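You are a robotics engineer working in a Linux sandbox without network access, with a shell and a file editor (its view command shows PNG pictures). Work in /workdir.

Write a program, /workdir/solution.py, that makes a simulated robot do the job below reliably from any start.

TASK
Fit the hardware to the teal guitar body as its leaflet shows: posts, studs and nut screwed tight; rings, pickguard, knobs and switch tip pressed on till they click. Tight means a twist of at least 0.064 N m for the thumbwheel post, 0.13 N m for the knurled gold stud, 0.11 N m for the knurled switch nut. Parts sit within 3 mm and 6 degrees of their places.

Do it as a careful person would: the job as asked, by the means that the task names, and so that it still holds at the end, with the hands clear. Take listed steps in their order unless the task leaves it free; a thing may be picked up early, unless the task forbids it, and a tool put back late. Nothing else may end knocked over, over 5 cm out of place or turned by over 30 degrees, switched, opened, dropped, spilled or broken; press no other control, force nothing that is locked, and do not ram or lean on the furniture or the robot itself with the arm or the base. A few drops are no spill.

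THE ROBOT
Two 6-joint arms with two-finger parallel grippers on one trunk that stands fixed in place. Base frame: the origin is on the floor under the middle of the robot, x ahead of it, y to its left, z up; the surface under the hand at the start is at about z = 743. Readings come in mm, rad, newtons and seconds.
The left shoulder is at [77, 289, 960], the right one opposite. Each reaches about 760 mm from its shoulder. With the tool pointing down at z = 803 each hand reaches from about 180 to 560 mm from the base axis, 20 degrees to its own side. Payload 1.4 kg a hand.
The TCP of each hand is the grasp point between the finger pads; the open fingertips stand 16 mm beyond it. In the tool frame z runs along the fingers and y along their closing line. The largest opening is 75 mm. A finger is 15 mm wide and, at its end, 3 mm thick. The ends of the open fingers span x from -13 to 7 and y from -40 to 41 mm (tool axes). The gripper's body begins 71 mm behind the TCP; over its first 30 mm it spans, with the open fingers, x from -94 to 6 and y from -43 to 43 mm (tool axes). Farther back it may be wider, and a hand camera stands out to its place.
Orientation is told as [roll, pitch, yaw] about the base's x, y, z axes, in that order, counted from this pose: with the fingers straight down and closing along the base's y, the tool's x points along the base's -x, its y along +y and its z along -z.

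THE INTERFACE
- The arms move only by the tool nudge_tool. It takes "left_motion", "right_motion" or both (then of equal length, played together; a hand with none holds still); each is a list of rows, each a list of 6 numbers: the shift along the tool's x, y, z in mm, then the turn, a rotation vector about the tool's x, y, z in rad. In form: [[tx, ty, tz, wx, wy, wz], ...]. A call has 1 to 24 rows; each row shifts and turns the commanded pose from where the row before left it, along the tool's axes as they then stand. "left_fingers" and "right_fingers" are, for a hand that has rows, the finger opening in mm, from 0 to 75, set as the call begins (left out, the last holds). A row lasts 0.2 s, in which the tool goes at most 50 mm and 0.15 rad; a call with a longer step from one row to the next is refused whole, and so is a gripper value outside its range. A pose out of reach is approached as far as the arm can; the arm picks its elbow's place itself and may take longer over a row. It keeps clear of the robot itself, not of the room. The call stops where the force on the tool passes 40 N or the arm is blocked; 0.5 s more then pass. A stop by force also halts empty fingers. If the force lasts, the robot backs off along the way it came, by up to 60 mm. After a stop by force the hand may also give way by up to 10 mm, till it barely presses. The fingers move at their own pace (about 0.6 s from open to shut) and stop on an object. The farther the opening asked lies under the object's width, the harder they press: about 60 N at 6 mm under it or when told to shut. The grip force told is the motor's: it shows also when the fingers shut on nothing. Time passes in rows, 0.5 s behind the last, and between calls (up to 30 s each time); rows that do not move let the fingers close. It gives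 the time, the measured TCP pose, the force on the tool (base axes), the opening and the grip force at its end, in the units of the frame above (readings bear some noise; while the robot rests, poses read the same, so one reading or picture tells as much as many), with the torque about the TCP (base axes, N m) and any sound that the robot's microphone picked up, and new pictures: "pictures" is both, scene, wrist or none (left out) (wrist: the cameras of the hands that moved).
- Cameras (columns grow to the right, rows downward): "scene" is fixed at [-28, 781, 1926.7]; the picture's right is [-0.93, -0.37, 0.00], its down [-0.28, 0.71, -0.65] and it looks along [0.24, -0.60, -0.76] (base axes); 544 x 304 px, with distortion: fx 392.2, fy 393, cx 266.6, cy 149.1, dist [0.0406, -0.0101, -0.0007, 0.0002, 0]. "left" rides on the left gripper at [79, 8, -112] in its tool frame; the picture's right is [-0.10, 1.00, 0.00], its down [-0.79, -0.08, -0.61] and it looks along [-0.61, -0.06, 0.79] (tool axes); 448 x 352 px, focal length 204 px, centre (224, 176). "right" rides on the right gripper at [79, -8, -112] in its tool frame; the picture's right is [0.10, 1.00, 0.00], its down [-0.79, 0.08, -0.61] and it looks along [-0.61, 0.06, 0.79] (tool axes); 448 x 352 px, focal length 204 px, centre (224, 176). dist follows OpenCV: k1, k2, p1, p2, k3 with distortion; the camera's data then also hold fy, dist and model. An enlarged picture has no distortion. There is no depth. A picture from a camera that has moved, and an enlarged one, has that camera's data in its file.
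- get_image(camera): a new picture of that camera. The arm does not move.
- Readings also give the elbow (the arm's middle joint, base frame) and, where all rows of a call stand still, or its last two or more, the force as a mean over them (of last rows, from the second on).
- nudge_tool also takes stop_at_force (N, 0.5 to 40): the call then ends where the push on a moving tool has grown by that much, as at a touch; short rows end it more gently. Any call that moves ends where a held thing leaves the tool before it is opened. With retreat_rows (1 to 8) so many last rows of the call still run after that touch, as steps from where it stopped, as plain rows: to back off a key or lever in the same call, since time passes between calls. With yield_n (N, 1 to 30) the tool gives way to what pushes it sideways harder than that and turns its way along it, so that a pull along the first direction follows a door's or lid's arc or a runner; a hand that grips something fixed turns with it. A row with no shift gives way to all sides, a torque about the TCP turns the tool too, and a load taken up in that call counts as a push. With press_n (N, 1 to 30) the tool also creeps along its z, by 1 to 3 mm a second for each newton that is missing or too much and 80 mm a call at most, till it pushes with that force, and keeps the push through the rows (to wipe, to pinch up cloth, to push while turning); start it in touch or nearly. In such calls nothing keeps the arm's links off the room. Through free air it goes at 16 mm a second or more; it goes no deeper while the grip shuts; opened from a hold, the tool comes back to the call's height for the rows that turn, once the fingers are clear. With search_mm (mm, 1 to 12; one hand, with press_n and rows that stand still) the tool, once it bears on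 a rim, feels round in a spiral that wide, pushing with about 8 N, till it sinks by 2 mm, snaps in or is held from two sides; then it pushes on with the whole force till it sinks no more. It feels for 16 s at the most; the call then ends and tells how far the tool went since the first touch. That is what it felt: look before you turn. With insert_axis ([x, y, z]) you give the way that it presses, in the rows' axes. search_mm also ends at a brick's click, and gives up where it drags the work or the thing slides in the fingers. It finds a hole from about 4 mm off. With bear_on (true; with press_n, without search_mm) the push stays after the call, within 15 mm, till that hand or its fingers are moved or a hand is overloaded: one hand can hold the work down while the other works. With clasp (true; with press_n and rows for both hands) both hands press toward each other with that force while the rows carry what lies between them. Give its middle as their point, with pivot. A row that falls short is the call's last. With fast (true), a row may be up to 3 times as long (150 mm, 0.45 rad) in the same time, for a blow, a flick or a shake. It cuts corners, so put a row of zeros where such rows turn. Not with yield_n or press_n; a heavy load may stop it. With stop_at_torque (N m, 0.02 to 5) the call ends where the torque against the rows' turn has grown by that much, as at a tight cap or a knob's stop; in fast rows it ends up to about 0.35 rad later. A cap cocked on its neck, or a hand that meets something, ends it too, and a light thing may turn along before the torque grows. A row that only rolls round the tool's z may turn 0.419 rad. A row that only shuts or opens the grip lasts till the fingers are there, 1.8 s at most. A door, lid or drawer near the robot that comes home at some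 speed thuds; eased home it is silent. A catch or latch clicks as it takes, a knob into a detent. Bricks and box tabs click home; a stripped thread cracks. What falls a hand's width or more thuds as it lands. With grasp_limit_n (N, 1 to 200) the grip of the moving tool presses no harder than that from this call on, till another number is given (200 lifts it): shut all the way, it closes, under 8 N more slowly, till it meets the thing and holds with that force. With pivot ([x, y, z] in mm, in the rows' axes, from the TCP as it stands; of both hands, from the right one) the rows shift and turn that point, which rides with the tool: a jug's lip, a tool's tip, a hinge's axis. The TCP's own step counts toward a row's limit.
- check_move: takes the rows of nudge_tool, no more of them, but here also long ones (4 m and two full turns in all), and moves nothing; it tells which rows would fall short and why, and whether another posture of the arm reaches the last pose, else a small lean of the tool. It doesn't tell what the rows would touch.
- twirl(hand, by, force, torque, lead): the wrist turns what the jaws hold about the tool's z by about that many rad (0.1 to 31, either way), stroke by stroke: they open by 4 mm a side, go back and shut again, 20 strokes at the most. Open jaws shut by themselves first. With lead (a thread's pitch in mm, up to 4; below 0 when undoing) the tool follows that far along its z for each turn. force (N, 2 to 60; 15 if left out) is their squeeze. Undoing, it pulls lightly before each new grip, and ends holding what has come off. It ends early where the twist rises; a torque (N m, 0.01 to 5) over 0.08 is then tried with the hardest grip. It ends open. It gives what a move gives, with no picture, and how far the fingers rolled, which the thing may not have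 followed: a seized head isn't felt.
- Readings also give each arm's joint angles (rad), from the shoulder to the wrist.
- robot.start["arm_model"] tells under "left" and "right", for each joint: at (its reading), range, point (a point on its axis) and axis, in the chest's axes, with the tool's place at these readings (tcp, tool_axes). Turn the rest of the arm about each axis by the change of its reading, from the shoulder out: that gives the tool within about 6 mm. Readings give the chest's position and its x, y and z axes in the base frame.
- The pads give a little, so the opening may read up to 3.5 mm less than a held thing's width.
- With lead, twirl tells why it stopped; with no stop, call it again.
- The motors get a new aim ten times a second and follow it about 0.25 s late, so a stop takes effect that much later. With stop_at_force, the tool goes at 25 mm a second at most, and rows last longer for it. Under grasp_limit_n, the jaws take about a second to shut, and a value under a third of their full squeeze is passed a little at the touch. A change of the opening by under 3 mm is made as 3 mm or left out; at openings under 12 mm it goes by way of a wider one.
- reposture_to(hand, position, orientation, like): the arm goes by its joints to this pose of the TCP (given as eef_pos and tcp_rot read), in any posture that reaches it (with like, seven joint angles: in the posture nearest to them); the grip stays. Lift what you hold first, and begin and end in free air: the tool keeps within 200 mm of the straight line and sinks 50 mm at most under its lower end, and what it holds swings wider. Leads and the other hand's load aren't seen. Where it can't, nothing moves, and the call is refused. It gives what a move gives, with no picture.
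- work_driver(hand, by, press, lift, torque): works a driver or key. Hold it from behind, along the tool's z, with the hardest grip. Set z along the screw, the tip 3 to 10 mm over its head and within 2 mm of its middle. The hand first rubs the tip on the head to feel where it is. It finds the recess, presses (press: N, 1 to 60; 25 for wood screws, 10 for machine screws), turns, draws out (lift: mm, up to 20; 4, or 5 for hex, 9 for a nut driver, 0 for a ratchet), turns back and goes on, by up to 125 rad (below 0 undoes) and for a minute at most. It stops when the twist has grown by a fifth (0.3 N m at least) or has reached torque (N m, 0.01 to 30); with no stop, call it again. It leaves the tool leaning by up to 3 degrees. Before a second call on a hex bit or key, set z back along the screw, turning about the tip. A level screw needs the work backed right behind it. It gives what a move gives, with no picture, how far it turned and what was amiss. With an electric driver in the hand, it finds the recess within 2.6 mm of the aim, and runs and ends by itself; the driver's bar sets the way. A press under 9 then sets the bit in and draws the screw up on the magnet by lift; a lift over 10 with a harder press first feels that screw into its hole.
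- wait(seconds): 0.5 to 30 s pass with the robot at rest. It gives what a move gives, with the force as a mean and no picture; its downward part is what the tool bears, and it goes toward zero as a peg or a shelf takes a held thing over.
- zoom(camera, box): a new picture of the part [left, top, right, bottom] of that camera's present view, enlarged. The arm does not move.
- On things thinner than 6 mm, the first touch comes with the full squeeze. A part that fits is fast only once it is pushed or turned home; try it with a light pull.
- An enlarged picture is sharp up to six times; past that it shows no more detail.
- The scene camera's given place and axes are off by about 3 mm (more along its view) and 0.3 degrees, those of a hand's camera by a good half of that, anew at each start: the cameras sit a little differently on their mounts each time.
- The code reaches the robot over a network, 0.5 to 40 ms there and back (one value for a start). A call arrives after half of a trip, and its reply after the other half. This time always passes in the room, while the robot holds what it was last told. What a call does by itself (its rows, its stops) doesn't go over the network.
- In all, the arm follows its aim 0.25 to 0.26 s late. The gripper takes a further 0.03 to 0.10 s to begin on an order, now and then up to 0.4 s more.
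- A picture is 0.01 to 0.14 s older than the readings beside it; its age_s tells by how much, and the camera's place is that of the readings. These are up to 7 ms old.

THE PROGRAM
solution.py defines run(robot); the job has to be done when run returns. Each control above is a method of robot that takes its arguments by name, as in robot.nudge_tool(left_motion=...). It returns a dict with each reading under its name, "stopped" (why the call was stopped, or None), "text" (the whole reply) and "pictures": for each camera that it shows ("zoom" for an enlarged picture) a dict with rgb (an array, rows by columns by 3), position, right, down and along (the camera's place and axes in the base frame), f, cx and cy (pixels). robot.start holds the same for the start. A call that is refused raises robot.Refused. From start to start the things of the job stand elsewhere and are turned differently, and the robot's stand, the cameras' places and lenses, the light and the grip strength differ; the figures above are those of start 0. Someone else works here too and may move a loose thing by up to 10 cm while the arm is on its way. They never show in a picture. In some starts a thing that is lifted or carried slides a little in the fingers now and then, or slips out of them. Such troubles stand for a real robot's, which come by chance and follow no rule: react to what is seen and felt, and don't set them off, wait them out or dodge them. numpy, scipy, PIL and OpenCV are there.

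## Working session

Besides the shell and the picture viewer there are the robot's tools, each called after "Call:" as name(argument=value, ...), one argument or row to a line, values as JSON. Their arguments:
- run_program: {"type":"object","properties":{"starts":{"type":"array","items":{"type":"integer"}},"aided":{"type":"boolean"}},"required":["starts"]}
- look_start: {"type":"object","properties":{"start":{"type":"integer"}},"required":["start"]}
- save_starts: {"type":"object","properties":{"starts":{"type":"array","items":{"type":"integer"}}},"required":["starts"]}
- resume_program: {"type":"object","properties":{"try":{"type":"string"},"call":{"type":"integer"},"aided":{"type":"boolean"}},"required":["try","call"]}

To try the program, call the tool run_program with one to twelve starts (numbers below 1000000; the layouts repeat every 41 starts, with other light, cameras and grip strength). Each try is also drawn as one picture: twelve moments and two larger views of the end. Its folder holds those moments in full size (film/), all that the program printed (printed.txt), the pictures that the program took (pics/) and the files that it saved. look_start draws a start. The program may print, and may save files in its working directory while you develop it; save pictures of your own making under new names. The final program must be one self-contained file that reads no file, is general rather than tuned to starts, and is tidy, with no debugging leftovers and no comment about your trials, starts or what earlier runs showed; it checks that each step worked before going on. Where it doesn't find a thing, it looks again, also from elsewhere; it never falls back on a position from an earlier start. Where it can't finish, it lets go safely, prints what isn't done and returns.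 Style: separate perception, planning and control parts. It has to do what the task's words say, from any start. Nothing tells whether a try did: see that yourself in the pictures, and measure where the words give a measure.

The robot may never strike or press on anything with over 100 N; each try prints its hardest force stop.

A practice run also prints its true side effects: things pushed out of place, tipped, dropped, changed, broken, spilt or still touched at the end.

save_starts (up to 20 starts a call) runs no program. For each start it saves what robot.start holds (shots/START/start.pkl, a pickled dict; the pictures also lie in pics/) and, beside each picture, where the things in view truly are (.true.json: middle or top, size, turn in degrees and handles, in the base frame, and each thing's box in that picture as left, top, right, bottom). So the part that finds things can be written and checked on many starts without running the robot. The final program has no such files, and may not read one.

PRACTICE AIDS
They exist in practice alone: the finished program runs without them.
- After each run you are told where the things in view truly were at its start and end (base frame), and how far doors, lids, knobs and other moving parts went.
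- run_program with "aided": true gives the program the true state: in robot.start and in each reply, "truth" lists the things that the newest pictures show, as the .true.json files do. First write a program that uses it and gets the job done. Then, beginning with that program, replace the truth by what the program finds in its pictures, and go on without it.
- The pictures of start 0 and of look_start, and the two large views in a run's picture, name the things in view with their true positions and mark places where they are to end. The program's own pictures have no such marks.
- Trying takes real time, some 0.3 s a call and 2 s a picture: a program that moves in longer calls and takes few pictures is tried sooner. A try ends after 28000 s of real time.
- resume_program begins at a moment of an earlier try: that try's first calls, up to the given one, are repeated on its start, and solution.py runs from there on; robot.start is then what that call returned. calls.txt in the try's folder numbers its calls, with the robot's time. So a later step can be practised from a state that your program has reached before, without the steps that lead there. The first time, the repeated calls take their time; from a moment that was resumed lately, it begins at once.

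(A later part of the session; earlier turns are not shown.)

```bash
cd /workdir && cat src/15_kinematics.py src/20_models.py
```

```text
# =====================================================================================================
# KINEMATICS: six angles (azimuth, shoulder, elbow, wrist pitch, wrist yaw, roll), alike for both arms
# =====================================================================================================

LINKS = np.array([(0, 0, 0), (20, 0, 0), (0, 0, 264), (-60, 0, 245), (0, 0, 73.9), (0, 0, 0), (44, 0, 166.5)])
AXES = np.array([Z, Y, Y, Y, -X, -Z])
RANGES = np.array([(-2.5, 2.5), (-1.535, 2.059), (0.25, 3.054), (-1.535, 1.535), (-1.535, 1.535), (-2.059, 2.059)])
USUAL_ANGLES = np.array([0, 0.7, 1.5, 0.9, 0, 0])
STIFFNESS = np.array([80, 80, 80, 10, 10, 10]) * 1e3     # N mm / rad
DOWN = np.diag([-1.0, 1.0, -1.0, 1.0])


def joint_frames(base, angles):
    """The frames of the six joints and of the tool, for one set of angles or an array of them."""
    angles = np.asarray(angles, float)
    frame, frames = shift(base), []
    for k, axis in enumerate(AXES):
        cross = np.zeros((4, 4))
        cross[:3, :3] = np.cross(np.eye(3), axis)
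        angle = angles[..., k, None, None]
        frame = frame @ shift(LINKS[k]) @ (np.eye(4) + np.sin(angle) * cross + (1 - np.cos(angle)) * (cross @ cross))
        frames.append(frame)
    return frames + [frame @ shift(LINKS[-1])]


def forward(base, angles):
    return joint_frames(base, angles)[-1]


def jacobian_at(base, angles, point):
    """How a point that rides on the tool shifts, and how the tool turns, with each joint."""
    frames = np.stack(joint_frames(base, angles)[:-1], -3)
    axes = np.einsum("...kij,kj->...ki", frames[..., :3, :3], AXES)
    return np.concatenate([np.cross(axes, point[..., None, :] - frames[..., :3, 3]), axes], -1).swapaxes(-1, -2)


def give(base, angles, point, force):
    """How far the joints must be aimed beyond their angles for their springs to press a point down with a force (N)."""
    return -force * jacobian_at(base, angles, point)[..., 2, :] / STIFFNESS


def backward(base, tools):
    """The angles for one tool pose or an array of them, elbow up; not numbers where it is too far."""
    wrist = tools[..., :3, 3] - tools[..., :3, :3] @ LINKS[-1] - base
    azimuth = np.arctan2(wrist[..., 1], wrist[..., 0])
    out = np.stack([np.cos(azimuth), np.sin(azimuth), 0 * azimuth], -1)
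    side = np.einsum("...i,...ij->...j", np.cross(Z, out), tools[..., :3, :3])
    pitch = np.arctan2((out * tools[..., :3, 2]).sum(-1), tools[..., 2, 2]) % (2 * np.pi)
    far = (out * wrist).sum(-1) - LINKS[1, 0] - LINKS[4, 2] * np.sin(pitch)
    high = wrist[..., 2] - LINKS[4, 2] * np.cos(pitch)
    upper, fore = length(LINKS[2]), length(LINKS[3])
    with np.errstate(invalid="ignore"):
        bend = np.arccos((far ** 2 + high ** 2 - upper ** 2 - fore ** 2) / (2 * upper * fore))
    shoulder = np.arctan2(far, high) - np.arctan2(fore * np.sin(bend), upper + fore * np.cos(bend))
    elbow = bend - np.arctan2(LINKS[3, 0], LINKS[3, 2])
    return np.stack([azimuth, shoulder, elbow, pitch - shoulder - elbow, np.arcsin(np.clip(side[..., 2], -1, 1)),
                     np.arctan2(-side[..., 0], side[..., 1])], -1)


def leeway(angles):
    """How far the angles are from the nearest joint limit; negative beyond it."""
    return np.nan_to_num(np.minimum(angles - RANGES[:, 0], RANGES[:, 1] - angles).min(-1), nan=-1.0)


def hand_pose(point, yaw=0.0, tilt=0.0):
    """Fingers down with the camera behind them; tilt swings the fingers away from the camera's side."""
    return shift(point) @ turn(Z * yaw) @ turn(-Y * tilt) @ DOWN
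# =====================================================================================================
# THE THINGS: each part has its origin in the middle of its foot and its z up, as it is fitted
# =====================================================================================================

GREEN, CREAM, GOLD, AMBER, BLACK, STEEL, TEAL = range(7)

# The body's frame: on its top, in the middle pickup cavity; x toward the neck.
POST_HOLES = [(-102, 37), (-102, -37)]
STUD_HOLES = [(-150, 41), (-150, -41)]
CAVITIES = [(-56, 0), (0, 0), (56, 0)]
GUARD_PINS = [(-6, -71), (66, -71)]
TONE_POTS = [(-126, -80), (-174, -98)]
VOLUME_POTS = [(-74, -98), (-120, -126)]
SWITCH = (116, 84)
BINDING = 3.3    # the width of the cream strip along the rim
BODY_RIM = [(161.0, 29.6), (151.5, 32.7), (144.0, 36.4), (142.5, 45.9), (151.7, 57.1), (165.5, 64.6), (171.3, 75.4),
            (169.7, 93.6), (156.1, 108.9), (129.6, 119.2), (100.2, 121.4), (79.0, 116.5), (55.6, 105.9), (31.5, 97.8),
            (10.6, 97.7), (-17.5, 107.4), (-50.9, 130.8), (-82.6, 145.5), (-117.8, 150.0), (-156.1, 142.3),
            (-191.1, 119.8), (-214.4, 86.9), (-228.1, 42.7), (-231.0, 0.0), (-228.3, -43.3), (-216.9, -83.8),
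            (-194.6, -119.4), (-164.7, -141.5), (-125.0, -151.9), (-89.3, -149.1), (-57.9, -136.5), (-27.9, -114.0),
            (-4.4, -101.8), (17.6, -99.1), (40.0, -103.1), (59.2, -111.4), (77.9, -118.4), (100.1, -120.7),
            (119.3, -114.9), (128.9, -98.8), (125.5, -82.5), (112.9, -66.7), (108.2, -55.2), (116.7, -40.6),
            (135.1, -33.6), (152.1, -32.9), (160.1, -30.2)]


def body_rim():
    along = np.r_[0, np.cumsum(np.linalg.norm(np.diff(BODY_RIM, axis=0), axis=1))]
    return CubicSpline(along, BODY_RIM)(np.linspace(0, along[-1], 500))


def body_shape():
    rim = body_rim()
    s = Shape(1.5).mark(rim, 0, closed=False, brighter=1)
    s.mark((rim + BINDING * unit(np.gradient(rim, axis=0) @ [[0, 1], [-1, 0]]))[::2], 0, closed=False, brighter=-1)
    s.mark(np.array([(160, 27.4), (88.1, 27.4), (88.1, -27.4), (160, -27.4)]), 0, closed=False)
    for place in CAVITIES:
        s.mark(oblong(37.9, 69.9, 2.1, *place), 0)
    for place in POST_HOLES:
        s.mark(circle(6.1, *place), 0.4).mark(circle(3.15, *place), 0.4)
    for place in STUD_HOLES:
        s.lathe([(5.95, 0), (5.95, 3.05)], None, *place).mark(circle(3.9, *place), 3.05)
    for place in GUARD_PINS:
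        s.lathe([(5.05, 0), (5.05, 6.0)], None, *place)
        s.lathe([(1.95, 6.0), (1.95, 11.0), (1.0, 12.0)], None, *place)
    for place in TONE_POTS + VOLUME_POTS:
        s.loft(circle(6.6, *place, 6, np.pi / 6), [(0, 0), (0, 3.0)])
        s.lathe([(2.9, 3.0), (2.9, 12.9), (2.0, 14.0)], None, *place)
    s.lathe([(5.96, 0), (5.96, 8.2), (5.0, 10.1)], None, *SWITCH)
    return s.lathe([(2.0, 10.1), (2.0, 27.1), (1.0, 28.1)], None, *SWITCH)


def post_shape():
    s = Shape().lathe([(1.95, 0), (2.95, 1.05), (2.95, 9.0)]).lathe([(8.58, 9.0), (8.58, 17.0)])
    return s.lathe([(2.0, 17.0), (2.0, 28.8), (1.0, 30.0)]).paint(circle(5, sides=12), 17, STEEL)


def stud_shape():
    s = Shape().lathe([(2.5, 0), (3.45, 0.95), (3.45, 16.0)], GOLD)
    s.lathe([(9.62, 16.0), (9.62, 24.0), (6.2, 25.2), (1, 26.0)], GOLD)
    return s.paint(circle(4, sides=12), 26, GOLD)


def knob_shape(colour):
    s = Shape().lathe([(12.5, 0), (12.5, 13.9), (10.95, 15.45)], colour).mark(circle(7.1), 15.7)
    return s.paint(circle(9, sides=12), 15.45, colour).paint(circle(4, sides=8), 15.7, STEEL)


def washer_shape(radius, bore, height, colour):
    s = Shape(bore=bore).lathe([(radius, 0), (radius, height)]).mark(circle(bore), height).mark(circle(bore), 0, -1)
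    return s.paint(circle((radius + bore) / 2, sides=16), height, colour)


def nut_shape():
    return washer_shape(9.62, 6.45, 7.05, STEEL)


def plate_shape():
    return washer_shape(17, 6.36, 3.0, CREAM)


def tip_shape():
    """Its glossy shoulder mirrors what is behind it, so that its outline there is not to be trusted."""
    s = Shape().lathe([(5.22, 0), (5.22, 14.7), (4.65, 16.9), (2.95, 18.5)], CREAM)
    s.edges = s.edges[(s.edges[:, 2] < 14.6) | (s.edges[:, 2] > 18.2)]
    return s.paint(circle(1, sides=4), 18.5, CREAM)


def tailpiece_shape():
    s = Shape().loft(oblong(17.2, 60.0, 2), [(0, 0), (0, 12.4), (1.3, 13.7), (2.4, 14.0)], GOLD)
    for y in (-41, 41):
        s.lathe([(11, 0), (11, 6.8)], None, 0, y).mark(circle(6.6, 0, y), 6.8).paint(circle(9, 0, y, 6), 6.8, GOLD)
    return s.paint([(0, y) for y in range(-24, 25, 6)], 14.0, GOLD)


def bridge_shape():
    s = Shape().loft(oblong(14.1, 88.1, 6.9), [(0, 0), (0, 9.0)])
    for y in (-37, 37):
        s.mark(circle(2.65, 0, y, 24), 9.0).paint(circle(5, 0, y, 6), 9.0, STEEL)
    for y in 5.2 * np.arange(-5, 6, 2):
        s.loft(oblong(7.7, 8.6, y=y), [(0, 9.0), (0, 9.3)]).block(oblong(3, 8.6, y=y), 9.0, 11.5).paint((0, y), 12, GOLD)
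    return s


def humbucker_shape(colour):
    s = Shape(1.5).loft(oblong(36.9, 68.9, 3.0), [(0, 0), (0, 2.0)]).paint(circle(13, sides=12) * [1, 2], 0, GOLD, -Z)
    if colour == STEEL:
        s.loft(oblong(36.9, 68.85, 2.6), [(0, 3.2), (0, 20.5), (0.3, 21.5), (1.0, 22.2), (2.1, 22.5)], STEEL)
    else:
        s.loft(oblong(35.0, 67.0, 6.0), [(0, 2.0), (0, 20.0)], BLACK)
        for x in (-9.5, 9.5):
            s.loft(oblong(18.16, 69.1, 8.2, x), [(0, 20.0), (0, 22.6)])
    for side in (-1, 1):
        s.paint([(18.45 * side, y) for y in range(-28, 29, 7)], 1.0, GOLD, side * X)
    for x in (-9.4, 9.4):
        for k in range(-5, 6, 2):
            s.mark(circle(2.46, x, k * 5.08, 12), 23)
        s.paint([(x, k * 5.08) for k in range(-4, 5, 2)] * 2, 22.6, colour)
    return s


def ring_shape():
    s = Shape(1.5).loft(oblong(46.15, 90.1, 3.1), [(0, 0), (0, 8.0)], solid=False)
    s.loft(oblong(38.3, 70.25, 2.0)[::-1], [(0, 0), (0, 8.0)], solid=False)
    for sign in (-1, 1):
        s.block(oblong(4, 86, x=21 * sign), 0, 8.0).block(oblong(42, 10, y=40 * sign), 0, 8.0)
        s.paint([(21 * sign, y) for y in range(-30, 31, 12)] + [(x, 40 * sign) for x in (-10, 0, 10)], 8.0, CREAM)
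    return s


def pickguard_shape():
    rim = np.array([(-59.97, -15.97), (-57.25, -18.66), (-34.76, -22.26), (44.15, -14.19), (47.04, -11.46),
                    (60.13, 8.33), (56.92, 18.42), (53.84, 20.48), (-55.86, 20.19), (-58.34, 17.09)])
    s = Shape(1.5).mark(rim, 2.7).block(rim, 0, 2.7)
    for x in (-36, 36):
        s.mark(circle(2.35, x, 0, 24), 2.7)
    return s.paint([(x, y) for x in range(-48, 50, 19) for y in (-8, 12)], 2.7, CREAM)


def rack_shape():
    s = Shape(2).loft(oblong(200, 64), [(0, 0), (0, 5.5)])
    for x in (-60.5, -0.5, 58, 82):
        s.loft(oblong(6, 44, x=x), [(0, 5.5), (0, 13.5)])
    return s


def finger_solids(sign):
    levels = [(16.3, -4.8, 5, 1.8), (10, -11.5, 5, 3.1), (-12, -37, 5.8, 6.9), (-38, -72, 6.5, 18), (-56, -78, 7, 22)]
    rings = [[(x, y * sign, z) for x in (back, front) for y in (0, thick)] for z, back, front, thick in levels]
    return [Solid(sum(rings[:3], [])), Solid(sum(rings[2:], []))]


FINGERS = {sign: finger_solids(sign) for sign in (-1, 1)}
PALM = Solid([(x, y, z) for x in (-94, 8) for y in (-46, 46) for z in (-101, -54)])


def hand_solids(tool, opening):
    return [s.moved(tool @ shift(0, sign * opening / 2, 0)) for sign in FINGERS for s in FINGERS[sign]] + [PALM.moved(tool)]


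def fingers_shape(opening):
    """The outline of both fingers as the hand's own camera sees it."""
    outline = np.array([(6.5, 18.2, -38), (5.8, 7.85, -11.64), (5.2, 4.8, 7), (5.2, 3.9, 12.5), (5.2, 0.66, 16.3),
                        (-4.35, 0.22, 16.3), (-16.76, 0.22, 2.65), (-23, 0.66, 0), (-37, 1.98, -12)])
    s = Shape(0.7)
    for sign in (-1, 1):
        points = (outline + Y * opening / 2) * [1, sign, 1]
        s.lines(points[:-1], points[1:], -Z, -Z, 1)
    return s


def camera_mount(sign):
    mount = shift(79.1, 7.8 * sign, -112.2)
    right, along = unit([-0.0975 * sign, 0.9952, 0]), unit([-0.609, -0.05966 * sign, 0.791])
    mount[:3, :3] = np.column_stack([right, np.cross(along, right), along])
    return mount


BODY = body_shape()
BODY_SLABS = [Solid([(x, y, z) for x, y in BODY_RIM if rear < x < front for z in (-40, -0.8)])
              for rear, front in ((-240, -15), (-30, 45), (30, 130))]
BODY_HEIGHT = 45.0     # of its top over the table
BODY_LEVEL = 785.0     # of its top, roughly
RACK = rack_shape()    # it bears the pickguard and stands beyond the body's neck
RACK_PLACE = (323, 117, -BODY_HEIGHT)


class Kind:
    """A kind of part, how it can lie and be held, and how it is made fast.

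    folds: its rotational symmetry, 0 if round. grips: (x, y, yaw of the hand, width between the fingers);
    pinches: makeshift grips, only for moving it about. floor: the lowest the fingers may reach on it.
    entries: the heights over its seat at which it has to find its way into or over something.
    rest: the height at which it stays till it is pressed or screwed. torque (N m) is for screwed parts.
    lying: the turns about its y with which it can rest on a table, the handiest first.
    hooks: the places by which it is drawn along. friction: the push (N) that it takes to slide it to its rest.
    """

    def __init__(self, name, shape, folds, grips, floor, entries, rest=0.0, clicks=False, torque=0.0,
                 pinches=(), lying=(), hooks=((0, 0),), friction=0.0):
        self.name, self.shape, self.folds, self.grips, self.floor = name, shape, folds, grips, floor
        self.entries, self.rest, self.clicks, self.torque, self.friction = entries, rest, clicks, torque, friction
        self.caught = max(rest + 2.5, entries[-1] - 1.8 if torque else 0)    # a thread may catch as soon as it is in
        self.pinches = list(pinches) or [(-0.16 * grips[0][3], *grips[0][1:])] * (not folds)
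        self.lying, self.hooks = np.radians(lying), np.c_[hooks, np.full(len(hooks), shape.middle[2])]
        self.squat = np.ptp(shape.corners[:, :2], axis=0).max() > 1.5 * np.ptp(shape.corners[:, 2])
        self.colours = sorted(set(shape.patches[:, 6].astype(int)))


def across(width, *places, askew=(0,)):
    return [(0, y, np.pi / 2 + yaw, width) for y in places for yaw in askew]


def around(width):
    return [(0, 0, 0, width)]


def guard_grips(*askew):
    return [(x, 0.6 + 0.052 * x, 0.052 + way + yaw, 38.9 - 0.104 * x + 16 * abs(yaw))
            for x in (0, -19, 19) for way in (0, np.pi) for yaw in askew]


POST = Kind("thumbwheel post", post_shape(), 0, around(17.2), 10.0, [9.0], 3.0, torque=0.064, lying=[90, 118, 58])
STUD = Kind("gold stud", stud_shape(), 0, around(19.2), 19.0, [12.2], 6.0, torque=0.13, lying=[90, 70, 180])
NUT = Kind("switch nut", nut_shape(), 0, around(19.2), 1.5, [25.2, 7.1], 5.0, torque=0.11, lying=[90])
TAILPIECE = Kind("tailpiece", tailpiece_shape(), 2, across(17.2, 0, -14, 14), 1.5, [3.1], lying=[90, 180],
                 pinches=across(22, -41, 41, askew=(-0.25, 0, 0.25)) + across(24, -20, 20, askew=(-0.4, 0.4)),
                 hooks=[(0, -22), (0, 22)])
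BRIDGE = Kind("bridge", bridge_shape(), 2, across(14.1, 0, -16, 16), 1.8, [13.0], lying=[90, 141],
              pinches=across(14.1, -34, 34) + across(21, -32, 32, askew=(-0.4, 0.4)), hooks=[(0, -18), (0, 18)])
HUMBUCKERS = [Kind(f"{name} humbucker", humbucker_shape(colour), 2, across(37, 0, -14, 14) + around(69), 13.5, [12.0],
                   pinches=across(37, -27, 27) + across(44, -25, 25, askew=(-0.35, 0.35)),
                   lying=[90, 180], hooks=[(0, -29), (0, 29)])
              for name, colour in (("black", BLACK), ("silver", STEEL), ("cream", CREAM))]
RING = Kind("pickup ring", ring_shape(), 2, across(46.1, 0, -12, 12), 1.8, [11.1], 1.25, clicks=True,
            pinches=across(46.1, -30, 30) + [(0, 40 * side, 0, 10) for side in (-1, 1)]
            + [(21 * side, y, np.pi / 2, 4) for side in (-1, 1) for y in (-18, 0)],
            lying=[90], hooks=[(0, -40), (0, 40), (-21, 0), (21, 0)])
PICKGUARD = Kind("pickguard", pickguard_shape(), 1, guard_grips(0), -3.2, [6.0], 1.25, clicks=True,
                 pinches=guard_grips(-0.35, 0.35), hooks=[(-30, 0), (30, 0)])
TONE_KNOB, VOLUME_KNOB = (Kind(f"{name} knob", knob_shape(colour), 0, around(25), 3.0, [11.0], 1.25, clicks=True,
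                               lying=[90, 180]) for name, colour in (("black", BLACK), ("amber", AMBER)))
PLATE = Kind("switch plate", plate_shape(), 0, around(34), 0.0, [28.2, 9.5])
TIP = Kind("switch tip", tip_shape(), 0, around(10.5), 4.0, [13.0], 8.0, clicks=True, lying=[90], friction=3.5)

# The leaflet's steps: what goes where, as the seated part's pose in the body's frame.
STEPS = [(kind, shift(*place, height)) for kind, places, height in [
    (POST, POST_HOLES, -8.6), (TAILPIECE, [np.mean(STUD_HOLES, 0)], 0), (STUD, STUD_HOLES, -9.2),
    (BRIDGE, [np.mean(POST_HOLES, 0)], 8.4), *[(kind, [place], -12) for kind, place in zip(HUMBUCKERS, CAVITIES)],
    (RING, CAVITIES, 0), (PICKGUARD, [np.mean(GUARD_PINS, 0)], 6), (TONE_KNOB, TONE_POTS, 3),
    (VOLUME_KNOB, VOLUME_POTS, 3), (PLATE, [SWITCH], 0), (NUT, [SWITCH], 3), (TIP, [SWITCH], 16)] for place in places]
```

```bash
cd /workdir && cat src/50_planning.py
```

```text
# =====================================================================================================
# PLANNING: which hand takes a part how, where it is put down on the way, and the paths between
# =====================================================================================================

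PAD = np.array([-0.3, 0, 11.5])     # the middle of a fingertip's pad
FINGERTIP = np.array([(-4.8, 0, 16.3), (5.0, 0, 16.3)])
CORNER_LEAD = (-0.2, 0, 0.2, 0.8), (-2, 0, 3, 4.5)    # by tilt: a thin part is held by the fingertips' lower corner
WIDE_GAP, PICK_GAP, RELEASE_GAP = 9.0, 5.0, 2.5    # between each open finger and the part
LOWEST_WAY = BODY_LEVEL - 25        # things that are not charted may be so high
MOVE_COST, DRAG_COST = 4.0, 8.0     # of putting a part down and taking it again, and of sliding it along
TIPPING_COST = 16.0                 # of setting it on an edge and letting it tip over
FAR = 450.0                         # from an arm's base: a part beyond this may be hard to reach
OUTERMOST = 680.0                   # and one beyond this must not be pushed sideways, lest it get out of reach
VIEWING_LINE = np.array([0.3, 0, -0.954])    # in the tool's axes: to the camera, from what it sees best
EYE = np.array([(79.0, 0, -112)])
HAND_BALLS = np.array([(-42.0, 0, -72), (111, 0, -128), (0, -20, 14), (0, 20, 14)])    # which the robot keeps off itself
TRUNK_CORNER, TRUNK_ROOM = np.array([113, 426, 822]), np.array([127, 51, 50, 50])
SHOULDER_BALL, SHOULDER_ROOM = np.array([41, 297, 1000]), 155
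EASY_ELBOW, STRETCHED_ELBOW = 0.53, 0.38    # the straightest that the elbow may be for fine work, and at all


def points_on(solid, pitch):
    """Points on a solid's surface, about a pitch apart."""
    shares = np.array([(i, j, 24 - i - j) for i in range(25) for j in range(25 - i)]) / 24
    points = np.vstack([solid.corners, *(shares @ solid.corners[ConvexHull(solid.corners).simplices])])
    spaced = np.unique(np.rint(points / pitch), axis=0, return_index=True)[1]
    return points[np.union1d(spaced, np.arange(len(solid.corners)))]


FINGER_POINTS = np.vstack([points_on(FINGERS[1][0], 7), points_on(FINGERS[1][1], 25)])
TIP_POINTS = np.array([point for point in points_on(FINGERS[1][0], 1.6) if point[2] > 2])
BULK_POINTS = np.vstack([points_on(solid, 40) for solid in (
    PALM, Solid([(x, y, z) for x in (-90, 4) for y in (-42, 42) for z in (-210, -101)]),
    Solid([(79 + x, y, -112 + z) for x, z in ((5, 11), (-13, -3), (3, -23.4), (21, -9.4)) for y in (-25, 25)]))])
WRIST_POINTS = np.array([(x, y, z) for x in (-92, -30, 34) for y in (-33, 33) for z in (42, 106)]
                        + [(x, y, z) for x in (-34, 34) for y in (-45, 45) for z in (-36, 42)], float)


def finger_points(opening, points=FINGER_POINTS):
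    one = points + Y * np.minimum(opening, 75)[..., None, None] / 2
    return np.concatenate([one, one * [1, -1, 1]], -2)


def carried_by(tools, points):
    return points @ np.swapaxes(tools[..., :3, :3], -1, -2) + tools[..., None, :3, 3]


def bulk_points(arm, tools):
    """Points on the hand, its camera and the wrist, for tool poses that are within reach."""
    wrists = joint_frames(arm.base, np.nan_to_num(backward(arm.base, tools)))[3]
    return np.concatenate([carried_by(tools, BULK_POINTS), carried_by(wrists, WRIST_POINTS)], -2)


def tilt_of(tools):
    return np.arctan2(-tools[..., 2, 0], -tools[..., 2, 2])


def own_room(tools):
    """How far (mm) the hand is from where the robot steers it clear of its own trunk and shoulders."""
    balls = carried_by(tools, HAND_BALLS)
    balls[..., 1] = np.abs(balls[..., 1])
    trunk = np.linalg.norm(np.maximum(balls - TRUNK_CORNER, 0), axis=-1) - TRUNK_ROOM
    return np.minimum(trunk.min(-1), np.linalg.norm(balls[..., 0, :] - SHOULDER_BALL, axis=-1) - SHOULDER_ROOM)


def blind(tools, places, relief):
    """Whether the trunk's edge or something on the bench may hide places from the hand's camera."""
    line = np.linspace(places, carried_by(tools, EYE)[..., 0, :], 13, axis=-2)[..., 3:10, :]
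    return TRUNK[cells(line[..., -1, :])] | (relief.clearance(line, 0) < 3)


def elbow_room(arm, tools, straight=EASY_ELBOW):
    """How freely the arm can still move about these poses (rad); a nearly straight elbow counts as a limit."""
    angles = arm.as_read(backward(arm.base, tools))
    rooms = leeway(angles), (angles[..., 2] - straight) / 2, (own_room(forward(arm.base, angles)) - 5) / 100
    return np.nan_to_num(np.min(rooms, 0), nan=-1.0)


def tightness(arm, tools, opening, relief, straight=EASY_ELBOW):
    """How near each tool pose is to the arm's limits or to other things; infinite where it cannot be taken."""
    room = elbow_room(arm, tools, straight)
    possible = room > 0.03
    cost = 30 * np.maximum(0.3 - room[possible], 0) ** 2
    fingers = carried_by(tools[possible], finger_points(np.broadcast_to(opening, possible.shape)[possible]))
    bulk = bulk_points(arm, tools[possible])
    for points, margin, headroom, penalty in ((fingers, 0, -1.5, np.inf), (fingers, 2, -1.5, 3), (fingers, 6, -1.5, 0.7),
                                              (bulk, 4, 2, np.inf), (bulk, 12, 7, 3), (bulk, 24, 14, 1)):
        cost += np.where(relief.clearance(points, margin) < headroom, penalty, 0)
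    costs = np.full(possible.shape, np.inf)
    costs[possible] = cost
    return costs


def pose_costs(arm, tools, opening, relief, pressing=False):
    """How awkward it is to hold a part with the tool in each of these poses, or to press it down there."""
    tilt, side = tilt_of(tools), np.abs(tools[..., 2, 1])
    sensible = (np.abs(tilt) < 1.4) & (side < 0.9)
    costs = np.where(sensible, 4 * tilt ** 2 + 30 * side ** 2, np.inf)
    costs[sensible] += 1.5 * blind(tools[sensible], carried_by(tools[sensible], FINGERTIP).mean(-2), relief)
    costs[sensible] += tightness(arm, tools[sensible], np.broadcast_to(opening, costs.shape)[sensible], relief)
    if pressing:
        possible = np.isfinite(costs)
        angles = backward(arm.base, tools[possible])
        aims = arm.as_read(angles) + give(arm.base, angles, tools[possible][:, :3, 3], 25)
        costs[possible] += 0.5 * np.clip(5 - np.minimum(own_room(forward(arm.base, aims)), 200 * leeway(aims)), 0, 30)
    return costs


def catches_bed(tools, widths, relief):
    """Whether open fingers that sink till they touch would, as they shut, meet what a thin part lies on."""
    wide, narrow = (relief.clearance(carried_by(tools, finger_points(widths + gaps)), 0) for gaps in (2 * WIDE_GAP, -6))
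    return wide > narrow + 1.5


def picking_opening(tool, width, relief):
    """The fingers open wider for a part where that brings them no nearer to anything else."""
    wide, narrow = width + 2 * WIDE_GAP, width + 2 * PICK_GAP
    rooms = [relief.clearance(apply(tool, finger_points(opening)), margin) for opening, margin in ((wide, 6), (narrow, 0))]
    return wide if rooms[0] > rooms[1] - 1 else narrow


def edgewise_grasps(kind, tipped):
    """Pinches by its edges for an oblong part that lies tipped over."""
    pose = resting(kind, 0 * Z, 0, tipped)
    (left, _, _), (right, _, top) = (limit(apply(pose, kind.shape.corners), 0) for limit in (np.min, np.max))
    place = inverse(pose) @ shift((left + right) / 2, 0, max(top - 9, top / 2 + 2))
    return [(place @ hand_pose(0 * Z, yaw, tilt) @ shift(-PAD), right - left, 3, True)
            for yaw in (-np.pi / 2, np.pi / 2) for tilt in np.radians(np.arange(-40, 55, 10))]


@cache
def grasps_of(kind):
    """Tool poses in a part's frame, their widths, costs that grow away from its middle, and which are pinches."""
    grasps = []
    for k, (x, y, yaw, width) in enumerate(kind.grips + kind.pinches):
        pinch = k >= len(kind.grips)
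        for tilt in np.radians(np.arange(-180, 180, 5 if kind.folds else 4.5)):
            hand = hand_pose(0 * Z, yaw, tilt) @ shift(-PAD)
            height = kind.floor + max(-apply(hand, FINGERTIP)[:, 2].min(), 4)
            if kind.shape.corners[:, 2].max() < kind.floor + 6:
                hand = shift(apply(turn(Z * yaw), X * np.interp(tilt, *CORNER_LEAD))) @ hand
            cost = np.hypot(x, y) / 12 + 5 * (not 6 < width < 60) + 3 * pinch
            grasps.append((shift(x, y, height) @ hand, width, cost, pinch))
    for tipped in kind.lying[kind.lying < 3] if kind.folds else ():
        grasps += edgewise_grasps(kind, tipped)
    return [np.array(column) for column in zip(*grasps)]


def look_alikes(kind, pose):
    """The poses that a part's symmetry makes equal to this one."""
    if not kind.folds and lean(pose) > 0.05:
        pose = pose @ turn(Z * np.arctan2(pose[2, 1], pose[2, 0]))
    count = kind.folds or 24
    return np.array([pose @ turn(Z * 2 * np.pi * k / count) for k in range(count)])


class Station:
    """A pose of a part; for each arm and grasp, the cost of holding it there and the tool pose that does it."""

    def __init__(self, kind, pose, arms, bench, relief, fitting=False, misses=()):
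        grasps, widths, grasp_costs, pinches = grasps_of(kind)
        tools = look_alikes(kind, pose)[:, None] @ grasps
        corners = apply(pose, kind.shape.corners)
        foot = corners[:, 2].min()
        lowest = max(foot + min(kind.floor, 0.8), min(foot, relief.widened(0)[cells(origin(pose))]))
        tools[..., 2, 3] += np.clip(lowest - carried_by(tools, FINGERTIP)[..., 2].min(-1), 0, 3.5)
        openings = widths + 2 * (RELEASE_GAP if fitting else PICK_GAP)
        bed = max(bench.level_at(origin(pose)), min(np.median(relief.widened(0)[cells(corners)]), foot + 4))
        afloat = shift(0, 0, 0 if fitting else max(bed - foot, 0)) @ tools
        costs = np.array([pose_costs(arm, afloat, openings, relief, fitting and kind.clicks) for arm in arms]) + grasp_costs / 2
        if kind is PLATE and bed > bench.level_at(origin(pose)) + 2:
            costs += 6 * catches_bed(tools, widths, relief)
        for miss in misses:
            apart = inverse(pose @ miss @ shift(PAD)) @ tools @ shift(PAD)
            same_way = np.trace(apart[..., :3, :3], axis1=-2, axis2=-1) > 1 + 2 * np.cos(0.4)
            costs += (np.linalg.norm(apart[..., :3, 3], axis=-1) < 10) * (2 + same_way + 3 * apart[..., 1, 1] ** 4)
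        if fitting:
            tilts = tilt_of(tools)
            costs += (4 if kind.torque else 15) * tilts ** 2 + np.where(pinches | (np.abs(tilts) > 1), np.inf, grasp_costs)
        self.pose, self.fitting, self.costs = pose, fitting, costs.min(1)
        self.tools = tools[costs.argmin(1), np.arange(len(grasps))]


class Move:
    """The cheapest way for one arm to take a part from a station to one of some others, given what remains to do there.

    Its grasp is the tool's pose in the part's frame.
    """

    def __init__(self, kind, arms, start, stations, remaining):
        totals = start.costs + np.array([station.costs for station in stations]) + np.reshape(remaining, (-1, 1, 1))
        station, arm, grasp = np.unravel_index(totals.argmin(), totals.shape)
        self.cost, self.arm, self.width = totals.min(), arms[arm], grasps_of(kind)[1][grasp]
        self.grasp = inverse(start.pose) @ start.tools[arm, grasp]
        self.target, self.last = stations[station].pose, stations[station].fitting
        say('plan', kind.name, 'n', len(stations), 'total', totals.min(), 'pick', start.costs[arm, grasp], 'put', stations[station].costs[arm, grasp], arms[arm].side, 'w', self.width, 'tilt', tilt_of(start.tools[arm, grasp]), tilt_of(stations[station].tools[arm, grasp]), 'side', start.tools[arm, grasp][2, 1], stations[station].tools[arm, grasp][2, 1], 'lean', lean(start.pose), lean(self.target), 'from', origin(start.pose), 'to', station, origin(self.target), 'mins', start.costs.min(1))  #D

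    def like(self, other):
        difference = inverse(self.grasp) @ other.grasp
        return self.arm is other.arm and length(rotvec(difference)) < 0.35 and length(origin(difference)) < 25


def resting_poses(bench, part):
    """Poses in which a part might be put down between two moves."""
    kind = part.kind
    ways = [(yaw, 0) for yaw in np.arange(0, 2 * np.pi / (kind.folds or 12), np.pi / 6)]
    if lean(part.pose) > 0.8 and not kind.folds:
        ways += [(yaw, kind.lying[0]) for yaw in np.arange(8) * np.pi / 4 if len(kind.lying)]
    return [resting(kind, spot, *way) for spot in bench.free_spots(part) for way in ways
            if spot[2] < bench.table + 1 or not way[1]]


def tipping_poses(bench, arm, part):
    """Leaning poses from which a part that is let go falls upright, or else from its back onto its side."""
    corners = part.kind.shape.corners
    roll, pitch = np.arctan(np.ptp(corners[:, :2], axis=0) / np.ptp(corners[:, 2]))    # at which it is in balance
    leans = [Y * roll / 3, X * pitch / 3, Y * (roll - 0.18)]
    if lean(part.pose) > 2.25:
        leans = [X * (pitch - 0.15), Y * (np.pi / 2 + 0.3)]
    pivots = [corners[apply(turn(vector), corners)[:, 2].argmin()] for vector in leans]
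    spots = [spot for spot in bench.free_spots(part) if spot[2] < bench.table + 1]
    return [resting(part.kind, spot + Z * (4 - pivot[2]), yaw) @ turn_about(pivot, vector)
            for spot in sorted(spots, key=lambda spot: abs(length((spot - arm.base)[:2]) - 360))[:5]
            for yaw in np.arange(8) * np.pi / 4 for pivot, vector in zip(pivots, leans)]


def nearest_of(arms, place):
    return min(arms, key=lambda arm: length(place - arm.base))


def onward_costs(kind, stations, detours):
    """What it costs to bring a part from each station to the first, by further stations if need be."""
    costs = np.array([station.costs for station in stations])
    stopovers = np.add(detours, MOVE_COST * (2 if kind in (POST, STUD) else 1))
    remaining = np.r_[0, np.full(len(stations) - 1, np.inf)]
    for _ in range(3):
        onward = (costs + remaining[:, None, None]).min(0)
        remaining = np.minimum(remaining, (costs + onward).min((1, 2)) + stopovers)
    return remaining


def next_move(bench, arms, part, goal=None):
    """The first move of the cheapest chain that takes a part to its goal or else out of the way.

    There is none for a part that had better be drawn nearer first.
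    """
    kind, relief = part.kind, bench.relief(part)
    start = Station(kind, part.pose, arms, bench, relief, misses=part.misses)
    arm, taking = nearest_of(arms, part.middle), start.costs.min()
    if np.isinf(taking):
        return None
    if taking > DRAG_COST and length((part.middle - arm.base)[:2]) > FAR:
        cost, _, way = best_drag(bench, arm, part)
        if taking > max(DRAG_COST + cost, 1 + Station(kind, shift(way) @ part.pose, arms, bench, relief).costs.min()):
            return None
    stations = [] if goal is None else [Station(kind, goal, arms, bench, relief, fitting=True)]
    if goal is None or (start.costs + stations[0].costs).min() >= taking + stations[0].costs.min() + MOVE_COST:
        stations += [Station(kind, pose, arms, bench, relief) for pose in resting_poses(bench, part)]
    detours = [length(origin(station.pose) - part.middle) / 400 for station in stations]
    moves = []
    if stations:
        moves.append(Move(kind, arms, start, stations, detours if goal is None else onward_costs(kind, stations, detours)))
    if not moves or moves[0].cost > taking + TIPPING_COST:
        stations = [Station(kind, pose, arms, bench, relief) for pose in tipping_poses(bench, arm, part)]
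        if stations:
            moves.append(Move(kind, arms, start, stations, [TIPPING_COST + 4 * lean(station.pose) for station in stations]))
    return min((move for move in moves if np.isfinite(move.cost)), key=lambda move: move.cost, default=None)


def best_drag(bench, arm, part):
    """How the shut fingertips slide a part nearer or into the open, from behind (a ring: from within) or on its top.

    Gives the cost, the tool's first pose in the part's frame, and its way.
    """
    kind, surroundings = part.kind, bench.relief(part)
    corners = part.corners
    foot, top = corners[:, 2].min(), corners[:, 2].max()
    hook = min(apply(part.pose, kind.hooks), key=lambda place: length(place - arm.base))
    outward, distance = np.arctan2(*(hook - arm.base)[1::-1]), length((part.middle - arm.base)[:2])
    far = distance > FAR
    widest = 2 if distance > (OUTERMOST if part.snags else FAR) else 8
    hands = np.array([hand_pose(0 * Z, outward, tilt) @ turn(Z * roll)
                      for tilt in np.arange(0.3 * far, 1.15, 0.06) for roll in np.linspace(-1.6, 1.6, 5)])
    tips = carried_by(hands, FINGERTIP)
    hands[:, :3, 3] = np.r_[hook[:2], top] - np.c_[tips.mean(1)[:, :2], tips[..., 2].min(1)]
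    afloat = Z * max(bench.level_at(hook) - foot, 0)
    relief = Relief(surroundings.widened(0), kind.shape.placed(shift(afloat) @ part.pose))
    options = []
    for bend in 0.35 * np.arange(-widest, widest + 1):
        inward = apply(turn(Z * (outward + bend)), -X)
        back, behind = unit(part.middle - hook) if kind is RING else -inward, np.arange(0, 42, 3)
        tools = np.array([hands] + [shift(back * gap - Z * min(top - foot - 0.5, 6)) @ hands for gap in behind])
        costs = tightness(arm, shift(afloat) @ tools, 0, relief, STRETCHED_ELBOW)
        costs += 2 * hands[:, 2, 2] + np.r_[7 + (top - foot) / 2, behind / 20][:, None] + (2 if far else 0.5) * abs(bend)
        costs += sum(3 * max(snag @ inward, 0) ** 6 for snag in part.snags)
        costs += sum(2 * (hands[:, :3, 0] @ (part.pose @ miss)[:3, 0] > 0.8) for miss in part.misses)
        worst = np.zeros_like(costs)
        for span in (20, 40, 60) if kind.folds else (20,):
            worst = np.maximum(worst, tightness(arm, shift(afloat + inward * span) @ tools, 0, surroundings, STRETCHED_ELBOW))
            for margin, height, penalty in ((0, 5, 2), (0, 35, 3), (24, 40, 2 * far)):
                costs += penalty * (surroundings.clearance(corners + afloat + inward * span, margin) < -height)
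            totals = costs + worst - span / 20
            if widest > 2 or not kind.folds:
                onward = shift(inward * (span if widest > 2 else 3 * span)) @ part.pose
                totals += (min(Station(kind, onward, [arm], bench, surroundings).costs.min(), 12) - 6) / (1 if widest > 2 else 2)
            gap, hand = np.unravel_index(totals.argmin(), totals.shape)
            options.append((totals.min(), inverse(part.pose) @ tools[gap, hand], inward * (span + 6)))
            if os.environ.get('DBG'): print('%.2f %d: %.1f gap %d tilt %.2f roll %d worst %.1f' % (bend, span, totals.min(), gap, np.arccos(-hands[hand, 2, 2]), hand % 5, worst[gap, hand]))  #D
    cost, start, way = min(options, key=lambda option: option[0]); say('drag', kind.name, cost, way, 'tilt', np.arccos(-start[2, 2]), 'side', start[2, 1], apply(start, FINGERTIP).mean(0))  #D
    return min(options, key=lambda option: option[0])


def handiest(arm, target, relief, fitting):
    """Of the poses that are equal to a target, the one to which the arm best brings the part as it holds it."""
    kind = arm.held.kind
    targets, opening = look_alikes(kind, target), arm.width + 2 * (RELEASE_GAP if fitting else PICK_GAP)
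    for rise in (0, 2, 5):
        costs = pose_costs(arm, shift(Z * rise) @ targets @ inverse(arm.grip), opening, relief, fitting and kind.clicks)
        if np.isfinite(costs.min()):
            return targets[costs.argmin()]
    raise Trouble(f"the {kind.name} cannot be put there as it is held")


def spare_place(bench, arm):
    """Where an arm can best put down the part that it holds: upright if that can be, else as it is held."""
    part, relief = arm.held, bench.relief(arm.held)
    held = arm.tool @ arm.grip
    corners = apply(held, part.kind.shape.corners)
    as_held = [shift(spot - np.r_[corners.mean(0)[:2], corners[:, 2].min()]) @ held for spot in bench.free_spots(part)]
    poses = resting_poses(bench, part) + as_held
    if not poses:
        raise Trouble(f"there is no room to put the {part.kind.name} down")
    costs = [pose_costs(arm, look_alikes(part.kind, pose) @ inverse(arm.grip), arm.width + 2 * PICK_GAP, relief).min()
             + length(origin(pose) - origin(held)) / 400 + 5 * lean(pose) for pose in poses]
    return poses[np.argmin(costs)]


def within_reach(arm, tool, rise):
    """A pose so far over another, or as near to that as the arm reaches."""
    inward = unit(np.r_[(arm.base - origin(tool))[:2], 0])
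    poses = np.array([shift(Z * rise + inward * way) @ tool for way in range(60)])
    return poses[np.argmax(np.minimum(elbow_room(arm, poses, STRETCHED_ELBOW), 0))]


def paced(arm, path, speed):
    """A dense path of angles, cut into rows that are eased in and out; speed is in mm a row."""
    places = forward(arm.base, path)[:, :3, 3]
    steps = np.maximum(np.linalg.norm(np.diff(places, axis=0), axis=1), 300 * np.abs(np.diff(path, axis=0)).max(1))
    along = np.r_[0, np.cumsum(steps + 1e-6)]
    return np.column_stack([np.interp(eased(along[-1] / speed) * along[-1], along, joint) for joint in path.T])


def route(arm, goal, relief, load, opening, speed):
    """Angles that take the tool to a pose: over what is low, and round what is tall."""
    start, end = arm.angles, backward(arm.base, goal)
    if leeway(arm.as_read(end)) < -0.02:
        raise Trouble(f"a pose is out of the {arm.side} arm's reach")
    tucked = [np.r_[angles[0], 0.25, 1.8, 1.09, 0, 0] for angles in (start, (start + end) / 2, end)]
    options = []
    for vias in ([], tucked[1:2], tucked[:1], tucked[2:], tucked[::2]):
        stops = [start, *vias, end]
        tools = forward(arm.base, np.vstack([np.linspace(a, b, 60) for a, b in zip(stops, stops[1:])]))
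        points = np.concatenate([carried_by(tools, np.vstack([finger_points(opening), load])), bulk_points(arm, tools)], 1)
        for margin in (12, 4, 0):
            lift = np.maximum(16 - np.minimum(relief.clearance(points, margin), points[..., 2].min(1) - LOWEST_WAY), 0)
            scrapes = (lift > 200).sum()
            lift[lift > 200] = 0
            lift = np.minimum(np.maximum.accumulate(lift), np.maximum.accumulate(lift[::-1])[::-1])
            window = np.lib.stride_tricks.sliding_window_view
            lift = window(window(np.pad(lift, 16, "edge"), 17).max(1), 17).mean(1)
            raised = tools.copy()
            raised[:, 2, 3] += lift
            path = backward(arm.base, raised)
            if leeway(arm.as_read(path)).min() > -0.15:
                crowded = own_room(forward(arm.base, arm.as_read(path))).min() < 0
                options.append((scrapes * 3 + len(vias) + (12 - margin) / 2 + 2.5 * crowded, len(options), path))
        if options and min(options)[0] <= len(vias):
            break
    if not options:
        raise Trouble(f"the {arm.side} arm has no free way")
    path = min(options)[2]
    legs = [np.linspace(start, path[0], 8), path, np.linspace(path[-1], end, 8)]
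    return np.vstack([paced(arm, leg, speed) for leg in legs if np.ptp(leg, axis=0).max() > 1e-4] + [end])


def first_free(arm, tools, relief):
    """The first of some tool poses that the arm can take with ease, well over the bench."""
    good = (elbow_room(arm, tools) > 0.08) & (tools[:, 2, 3] > BODY_LEVEL + 65) & (tools[:, 0, 3] > 230)
    if relief is not None:
        good &= relief.clearance(np.concatenate([carried_by(tools, finger_points(75)), bulk_points(arm, tools)], 1), 24) > 20
    if not good.any():
        raise Trouble(f"the {arm.side} arm cannot look from there")
    return tools[good.argmax()]


def viewpoint(arm, eye, yaw, tilt, relief=None):
    """The tool pose nearest to a wished place of its camera that the arm can take."""
    changes = sorted(np.random.default_rng(0).normal(size=(600, 5)) * np.linspace(0, 4, 600)[:, None], key=length)
    tools = np.array([hand_pose(eye + 40 * c[:3], yaw + 0.2 * c[3], tilt + 0.08 * c[4]) for c in changes])
    return first_free(arm, tools @ shift(-origin(arm.mount)), relief)


def facing(arm, place, distance, roll, relief):
    """A tool pose from which the camera has a place well in view, from as straight above as can be."""
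    changes = sorted(np.random.default_rng(0).normal(size=(900, 5)) * np.linspace(0, 4, 900)[:, None], key=length)
    outward = np.arctan2(*(place - arm.base)[1::-1])
    tools = np.array([shift(place + np.r_[8 * c[:2], 0]) @ turn(np.r_[0.15 * c[2:4], 0])
                      @ hand_pose(0 * Z, outward + roll + 0.15 * c[4]) for c in changes])
    return first_free(arm, tools @ shift(distance * VIEWING_LINE - origin(arm.mount)), relief)


def finger_room(tools, width, solids, margin=0.5):
    """How far each finger can open from a part (mm) before it comes near one of the solids; below 0 if it has no place."""
    gaps = np.arange(0, 8.5, 0.5)
    points = carried_by(tools[..., None, :, :], finger_points(width + 2 * gaps, TIP_POINTS))
    free = np.ones(points.shape[:-1], bool)
    for solid in solids:
        near = ((points > solid.corners.min(0) - 2 * margin) & (points < solid.corners.max(0) + 2 * margin)).all(-1)
        free[near] &= solid.gap(points[near]) > margin
    return (np.cumprod(free.all(-1), -1).sum(-1) - 1) * 0.5


class Sweep:
    """The widest turn, clockwise from a first yaw of the hand to a last, that an arm can give a part in its thread.

    The fingers stay at least a rise over the height at which they hold the part when it is home, and so far ahead of its axis.
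    """

    def __init__(self, arm, tilt, ahead, rise, bench, part, seat, relief):
        self.arm, self.tilt, self.ahead, self.rise = arm, tilt, ahead, rise
        self.bench, self.kind, self.seat = bench, part.kind, seat
        self.straight, self.width = np.arctan2(*(part.middle - arm.base)[1::-1]), part.kind.grips[0][3]
        yaws = self.straight + np.arange(2.2, -2.2, -0.03)
        tools = np.array([self.pose(yaw) for yaw in yaws])
        tips = seat[2, 3] + self.kind.floor + rise
        solids = [solid for solid in bench.beside(part) if apply(inverse(bench.body), solid.corners)[:, 2].max() > tips]
        gaps, room = finger_room(shift(-Z) @ tools, self.width, solids, 2.8), elbow_room(arm, tools)
        good = (gaps >= 3) & (room > 0.06) & (relief.clearance(bulk_points(arm, tools), 12) > 7)
        run = max((run[good[run]] for run in np.split(np.arange(len(yaws)), np.flatnonzero(~good))), key=len)
        self.worth = 0.0
        if len(run) > 6:
            self.first, self.last, self.opening = yaws[run[0]], yaws[run[-1]], self.width + 2 * gaps[run].min()
            self.worth = (self.first - self.last) * (1 - abs(tilt) - abs(ahead) / 40) * min(0.5 + 2.5 * room[run].mean(), 1)

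    def pose(self, yaw, height=0.0):
        hand = hand_pose(0 * Z, yaw, self.tilt) @ shift(-PAD - X * self.ahead)
        height += self.kind.floor + 0.7 + self.rise - apply(hand, FINGERTIP)[:, 2].min()
        return shift(origin(self.bench.body @ self.seat) + Z * height) @ hand

    @property
    def yaw(self):
        return self.straight + wrap(heading(self.arm.tool @ DOWN) - self.straight)


def best_sweep(arms, rise, bench, part, seat):
    relief = bench.relief(part)
    ways = product(arms, (-0.15, 0, 0.1, 0.2, 0.3, 0.45), (0, 2, -3))
    sweep = max((Sweep(*way, rise, bench, part, seat, relief) for way in ways),
                key=lambda each: each.worth * (1.15 if each.arm.tool[2, 3] < BODY_LEVEL + 120 else 1))
    if not sweep.worth:
        raise Trouble(f"the hands have no room to turn the {part.kind.name}")
    return sweep
```

```bash
cd /workdir && sed -n 1,175p src/80_skills.py
```

```text
# =====================================================================================================
# CONTROL 3: taking, placing, pressing and screwing
# =====================================================================================================

WRIST_DRAG = 0.2     # N m that the wrist's friction may add to the torque that it tells
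PAD_GIVE = 2.0       # mm by which the opening reads less than what is held
PRESSES = (16, 23, 29, 33)
DRAG_FORCE = 5.0     # N with which fingertips that cannot get behind a part bear on its top
RUB_RADIUS, RUB_TURNS = 3.5, 3
SWEEP_WEIGHTS = np.diag([0.6, 0.6, 0.8, 20, 20, 15])


class Hand:
    """What one arm can do with one part."""

    def __init__(self, robot, arm, part):
        self.robot, self.arm, self.bench, self.part, self.kind = robot, arm, robot.bench, part, part.kind

    # ---- taking and letting go

    def depth(self, grasp):
        """How far the fingers reach below the part's top in a grasp."""
        return self.part.corners[:, 2].max() - apply(self.part.pose @ grasp, FINGERTIP)[:, 2].min()

    def above(self, grasp, height):
        return within_reach(self.arm, self.part.pose @ grasp, height)

    def safely_above(self, grasp, height):
        """A pose over a grasp, unless the part has turned out to lie so that the hand has no room there."""
        pose = self.above(grasp, height)
        if self.bench.relief(self.part).clearance(bulk_points(self.arm, pose), 2) < -12:
            raise Trouble(f"the hand has no room at the {self.kind.name}")
        return pose

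    def rise(self, height, speed=8):
        self.arm.glide(within_reach(self.arm, self.arm.tool, height), speed)

    def lift(self, height):
        """Raise the held part, unless it turns out to be fast on the body."""
        arm, start = self.arm, self.arm.tool
        self.rise(height, 5)
        say(' lifted', height, arm.tool[2, 3] - start[2, 3], arm.force)  #D
        if arm.force[2] < -9 or (arm.force[2] < -5 and arm.tool[2, 3] < start[2, 3] + height - 7):
            arm.glide(start, 4, free=False)
            self.part.fast = True
            raise Trouble(f"the {self.kind.name} does not come free")

    def sight(self, reach):
        """Look at the loose part; where something may hide it, go by the last look if this one fails."""
        hidden = blind(self.arm.tool, self.part.middle, self.bench.relief(self.part))
        try:
            sight_part(self.arm, self.bench, self.part, reach, 0.6 if hidden else 0.45)
        except Lost:
            if not hidden:
                raise

    def approach(self, grasp, width):
        """Look at the part from over a grasp, with the fingers out of the way if there is room for that."""
        arm, pose = self.arm, self.above(grasp, self.depth(grasp) + 36)
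        roomy = self.bench.relief(self.part).clearance(apply(pose, finger_points(75)), 24) > 0
        if not roomy:
            arm.play([arm.aim], width + 2 * PICK_GAP)
        try:
            self.robot.travel(arm, pose, 75 if roomy else None)
            self.sight(18)
        except Trouble:
            self.part.misses.append(grasp)
            raise

    def straddle(self, grasp, opening):
        """Lower the open fingers round the part."""
        arm = self.arm
        for height, tolerances in ((self.depth(grasp) + 6, (2, 2, 4)), (0, (1.3, 1.3, 0.8))):
            weights = np.diag(1 / np.r_[tolerances, 0.04, 0.04, 0.03 if self.kind.folds else 0.1])
            arm.glide(self.safely_above(grasp, height + 1), 7, opening=opening if height else None)
            for _ in range(3):
                arm.settle(self.safely_above(grasp, height), PAD, weights, 5)
                self.sight(5)
                say(' take', height, arm.miss(self.above(grasp, height), PAD)[:3], arm.force)  #D
                miss = length(weights @ arm.miss(self.above(grasp, height), PAD))
                if miss < 1.4:
                    break
            if miss > np.clip(1.25 * self.depth(grasp) - 1.5, 4, 6):
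                raise Trouble(f"the fingers do not get round the {self.kind.name}")

    def shut(self, narrowest, widest):
        """Shut the fingers; tell whether they hold something of about the right width."""
        arm = self.arm
        arm.play([arm.aim], 0)
        say(' closed', arm.opening, narrowest, widest, arm.force)  #D
        arm.width = arm.opening + PAD_GIVE
        return narrowest < arm.width < widest

    def seize(self, grasp, width):
        arm = self.arm
        thin = self.depth(grasp) < 4
        self.part.touched = True
        self.part.misses.append(grasp)
        pose = self.above(grasp, 2 * thin)
        self.straddle(inverse(self.part.pose) @ pose, picking_opening(pose, width, self.bench.relief(self.part)))
        if thin:
            arm.push(self.above(grasp, 0), PAD, 4)
        if not self.shut(0.45 * width + 1, width + 6):
            raise Lost(f"the fingers missed the {self.kind.name}")
        self.part.misses, self.part.snags = [], []
        arm.held, arm.grip = self.part, inverse(arm.tool) @ self.part.pose
        arm.grip = shift(-Y * apply(arm.grip @ grasp, PAD)[1]) @ arm.grip

    def take(self, grasp, width):
        self.seize(grasp, width)
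        self.lift(16)
        sight_grip(self.arm, 1.0)

    def let_go(self):
        """Open the fingers and draw them up along their pads, so that neither scoops the part up."""
        arm = self.arm
        self.part.pose, arm.held = arm.tool @ arm.grip, None
        gap = finger_room(shift(Z) @ arm.tool, arm.width, self.bench.beside(self.part))
        clear = within_reach(arm, arm.tool @ shift(-35 * Y * arm.tool[2, 1]), 35)
        arm.glide(clear, 8, opening=arm.width + 2 * max(gap, RELEASE_GAP), fingers_first=True)

    def fall(self):
        """How the held part's foot shifts, per rad, when the shoulder alone lowers it."""
        arm = self.arm
        return jacobian_at(arm.base, arm.angles, origin(arm.tool @ arm.grip))[:3] @ SHOULDER

    def lower(self, depth):
        self.arm.step(SHOULDER * depth / -self.fall()[2], False, 4)

    def put_down(self, target):
        arm = self.arm
        target = handiest(arm, target, self.bench.relief(self.part), fitting=False)
        self.robot.travel(arm, within_reach(arm, target @ inverse(arm.grip), 20))
        sight_grip(arm, 1.0)
        arm.glide(within_reach(arm, target @ inverse(arm.grip), 7), 6)
        self.lower(17)
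        say(' down', six(inverse(target) @ arm.tool @ arm.grip), (arm.aim - arm.links) * 1e3, arm.lead_at(arm.motors)[1] * 1e3)  #D
        arm.relax()
        self.let_go()
        self.sight(10)

    def plan_drag(self):
        cost, start, way = best_drag(self.bench, self.arm, self.part)
        if np.isinf(cost):
            raise Trouble(f"the hands have no way to move the {self.kind.name}")
        return start, way

    def draw_nearer(self):
        """Slide a part that cannot well be gripped where it lies along the table with the shut fingertips; tell which way."""
        arm, part = self.arm, self.part
        self.approach(self.plan_drag()[0], 0)
        start, way = self.plan_drag()
        part.misses.append(start)
        arm.play([arm.aim], 0)
        self.robot.travel(arm, self.above(start, self.depth(start) + 14))
        self.sight(8)
        arm.glide(self.above(start, 0), 5)
        low, part.touched = self.above(start, -11), True
        down, along = arm.line(arm.tool, low, 2), arm.line(low, shift(way) @ low, 5)
        bearing = give(arm.base, down[-1], apply(low, PAD), DRAG_FORCE * (self.depth(start) < 1))
        arm.follow(np.vstack([down + np.linspace(0, bearing, len(down)), along + bearing]), free=False)
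        say(' dragged', arm.force, origin(arm.tool) - origin(low))  #D
        if bearing.any():
            arm.relax(4)
        keep('drag', arm.picture_of(part.corners, 40), kind=self.kind.name, pose=shift(way * .7) @ part.pose)  #D
        part.pose = shift(0.7 * way) @ part.pose
        part.misses.clear()
        self.rise(40)
        return way

    # ---- fitting; a seat is the fitted part's pose in the body's frame

    def offset(self, seat):
        """The part's pose in its seat's frame."""
        return inverse(self.bench.body @ seat) @ (self.part.pose if self.arm.held is None else self.arm.tool @ self.arm.grip)
```

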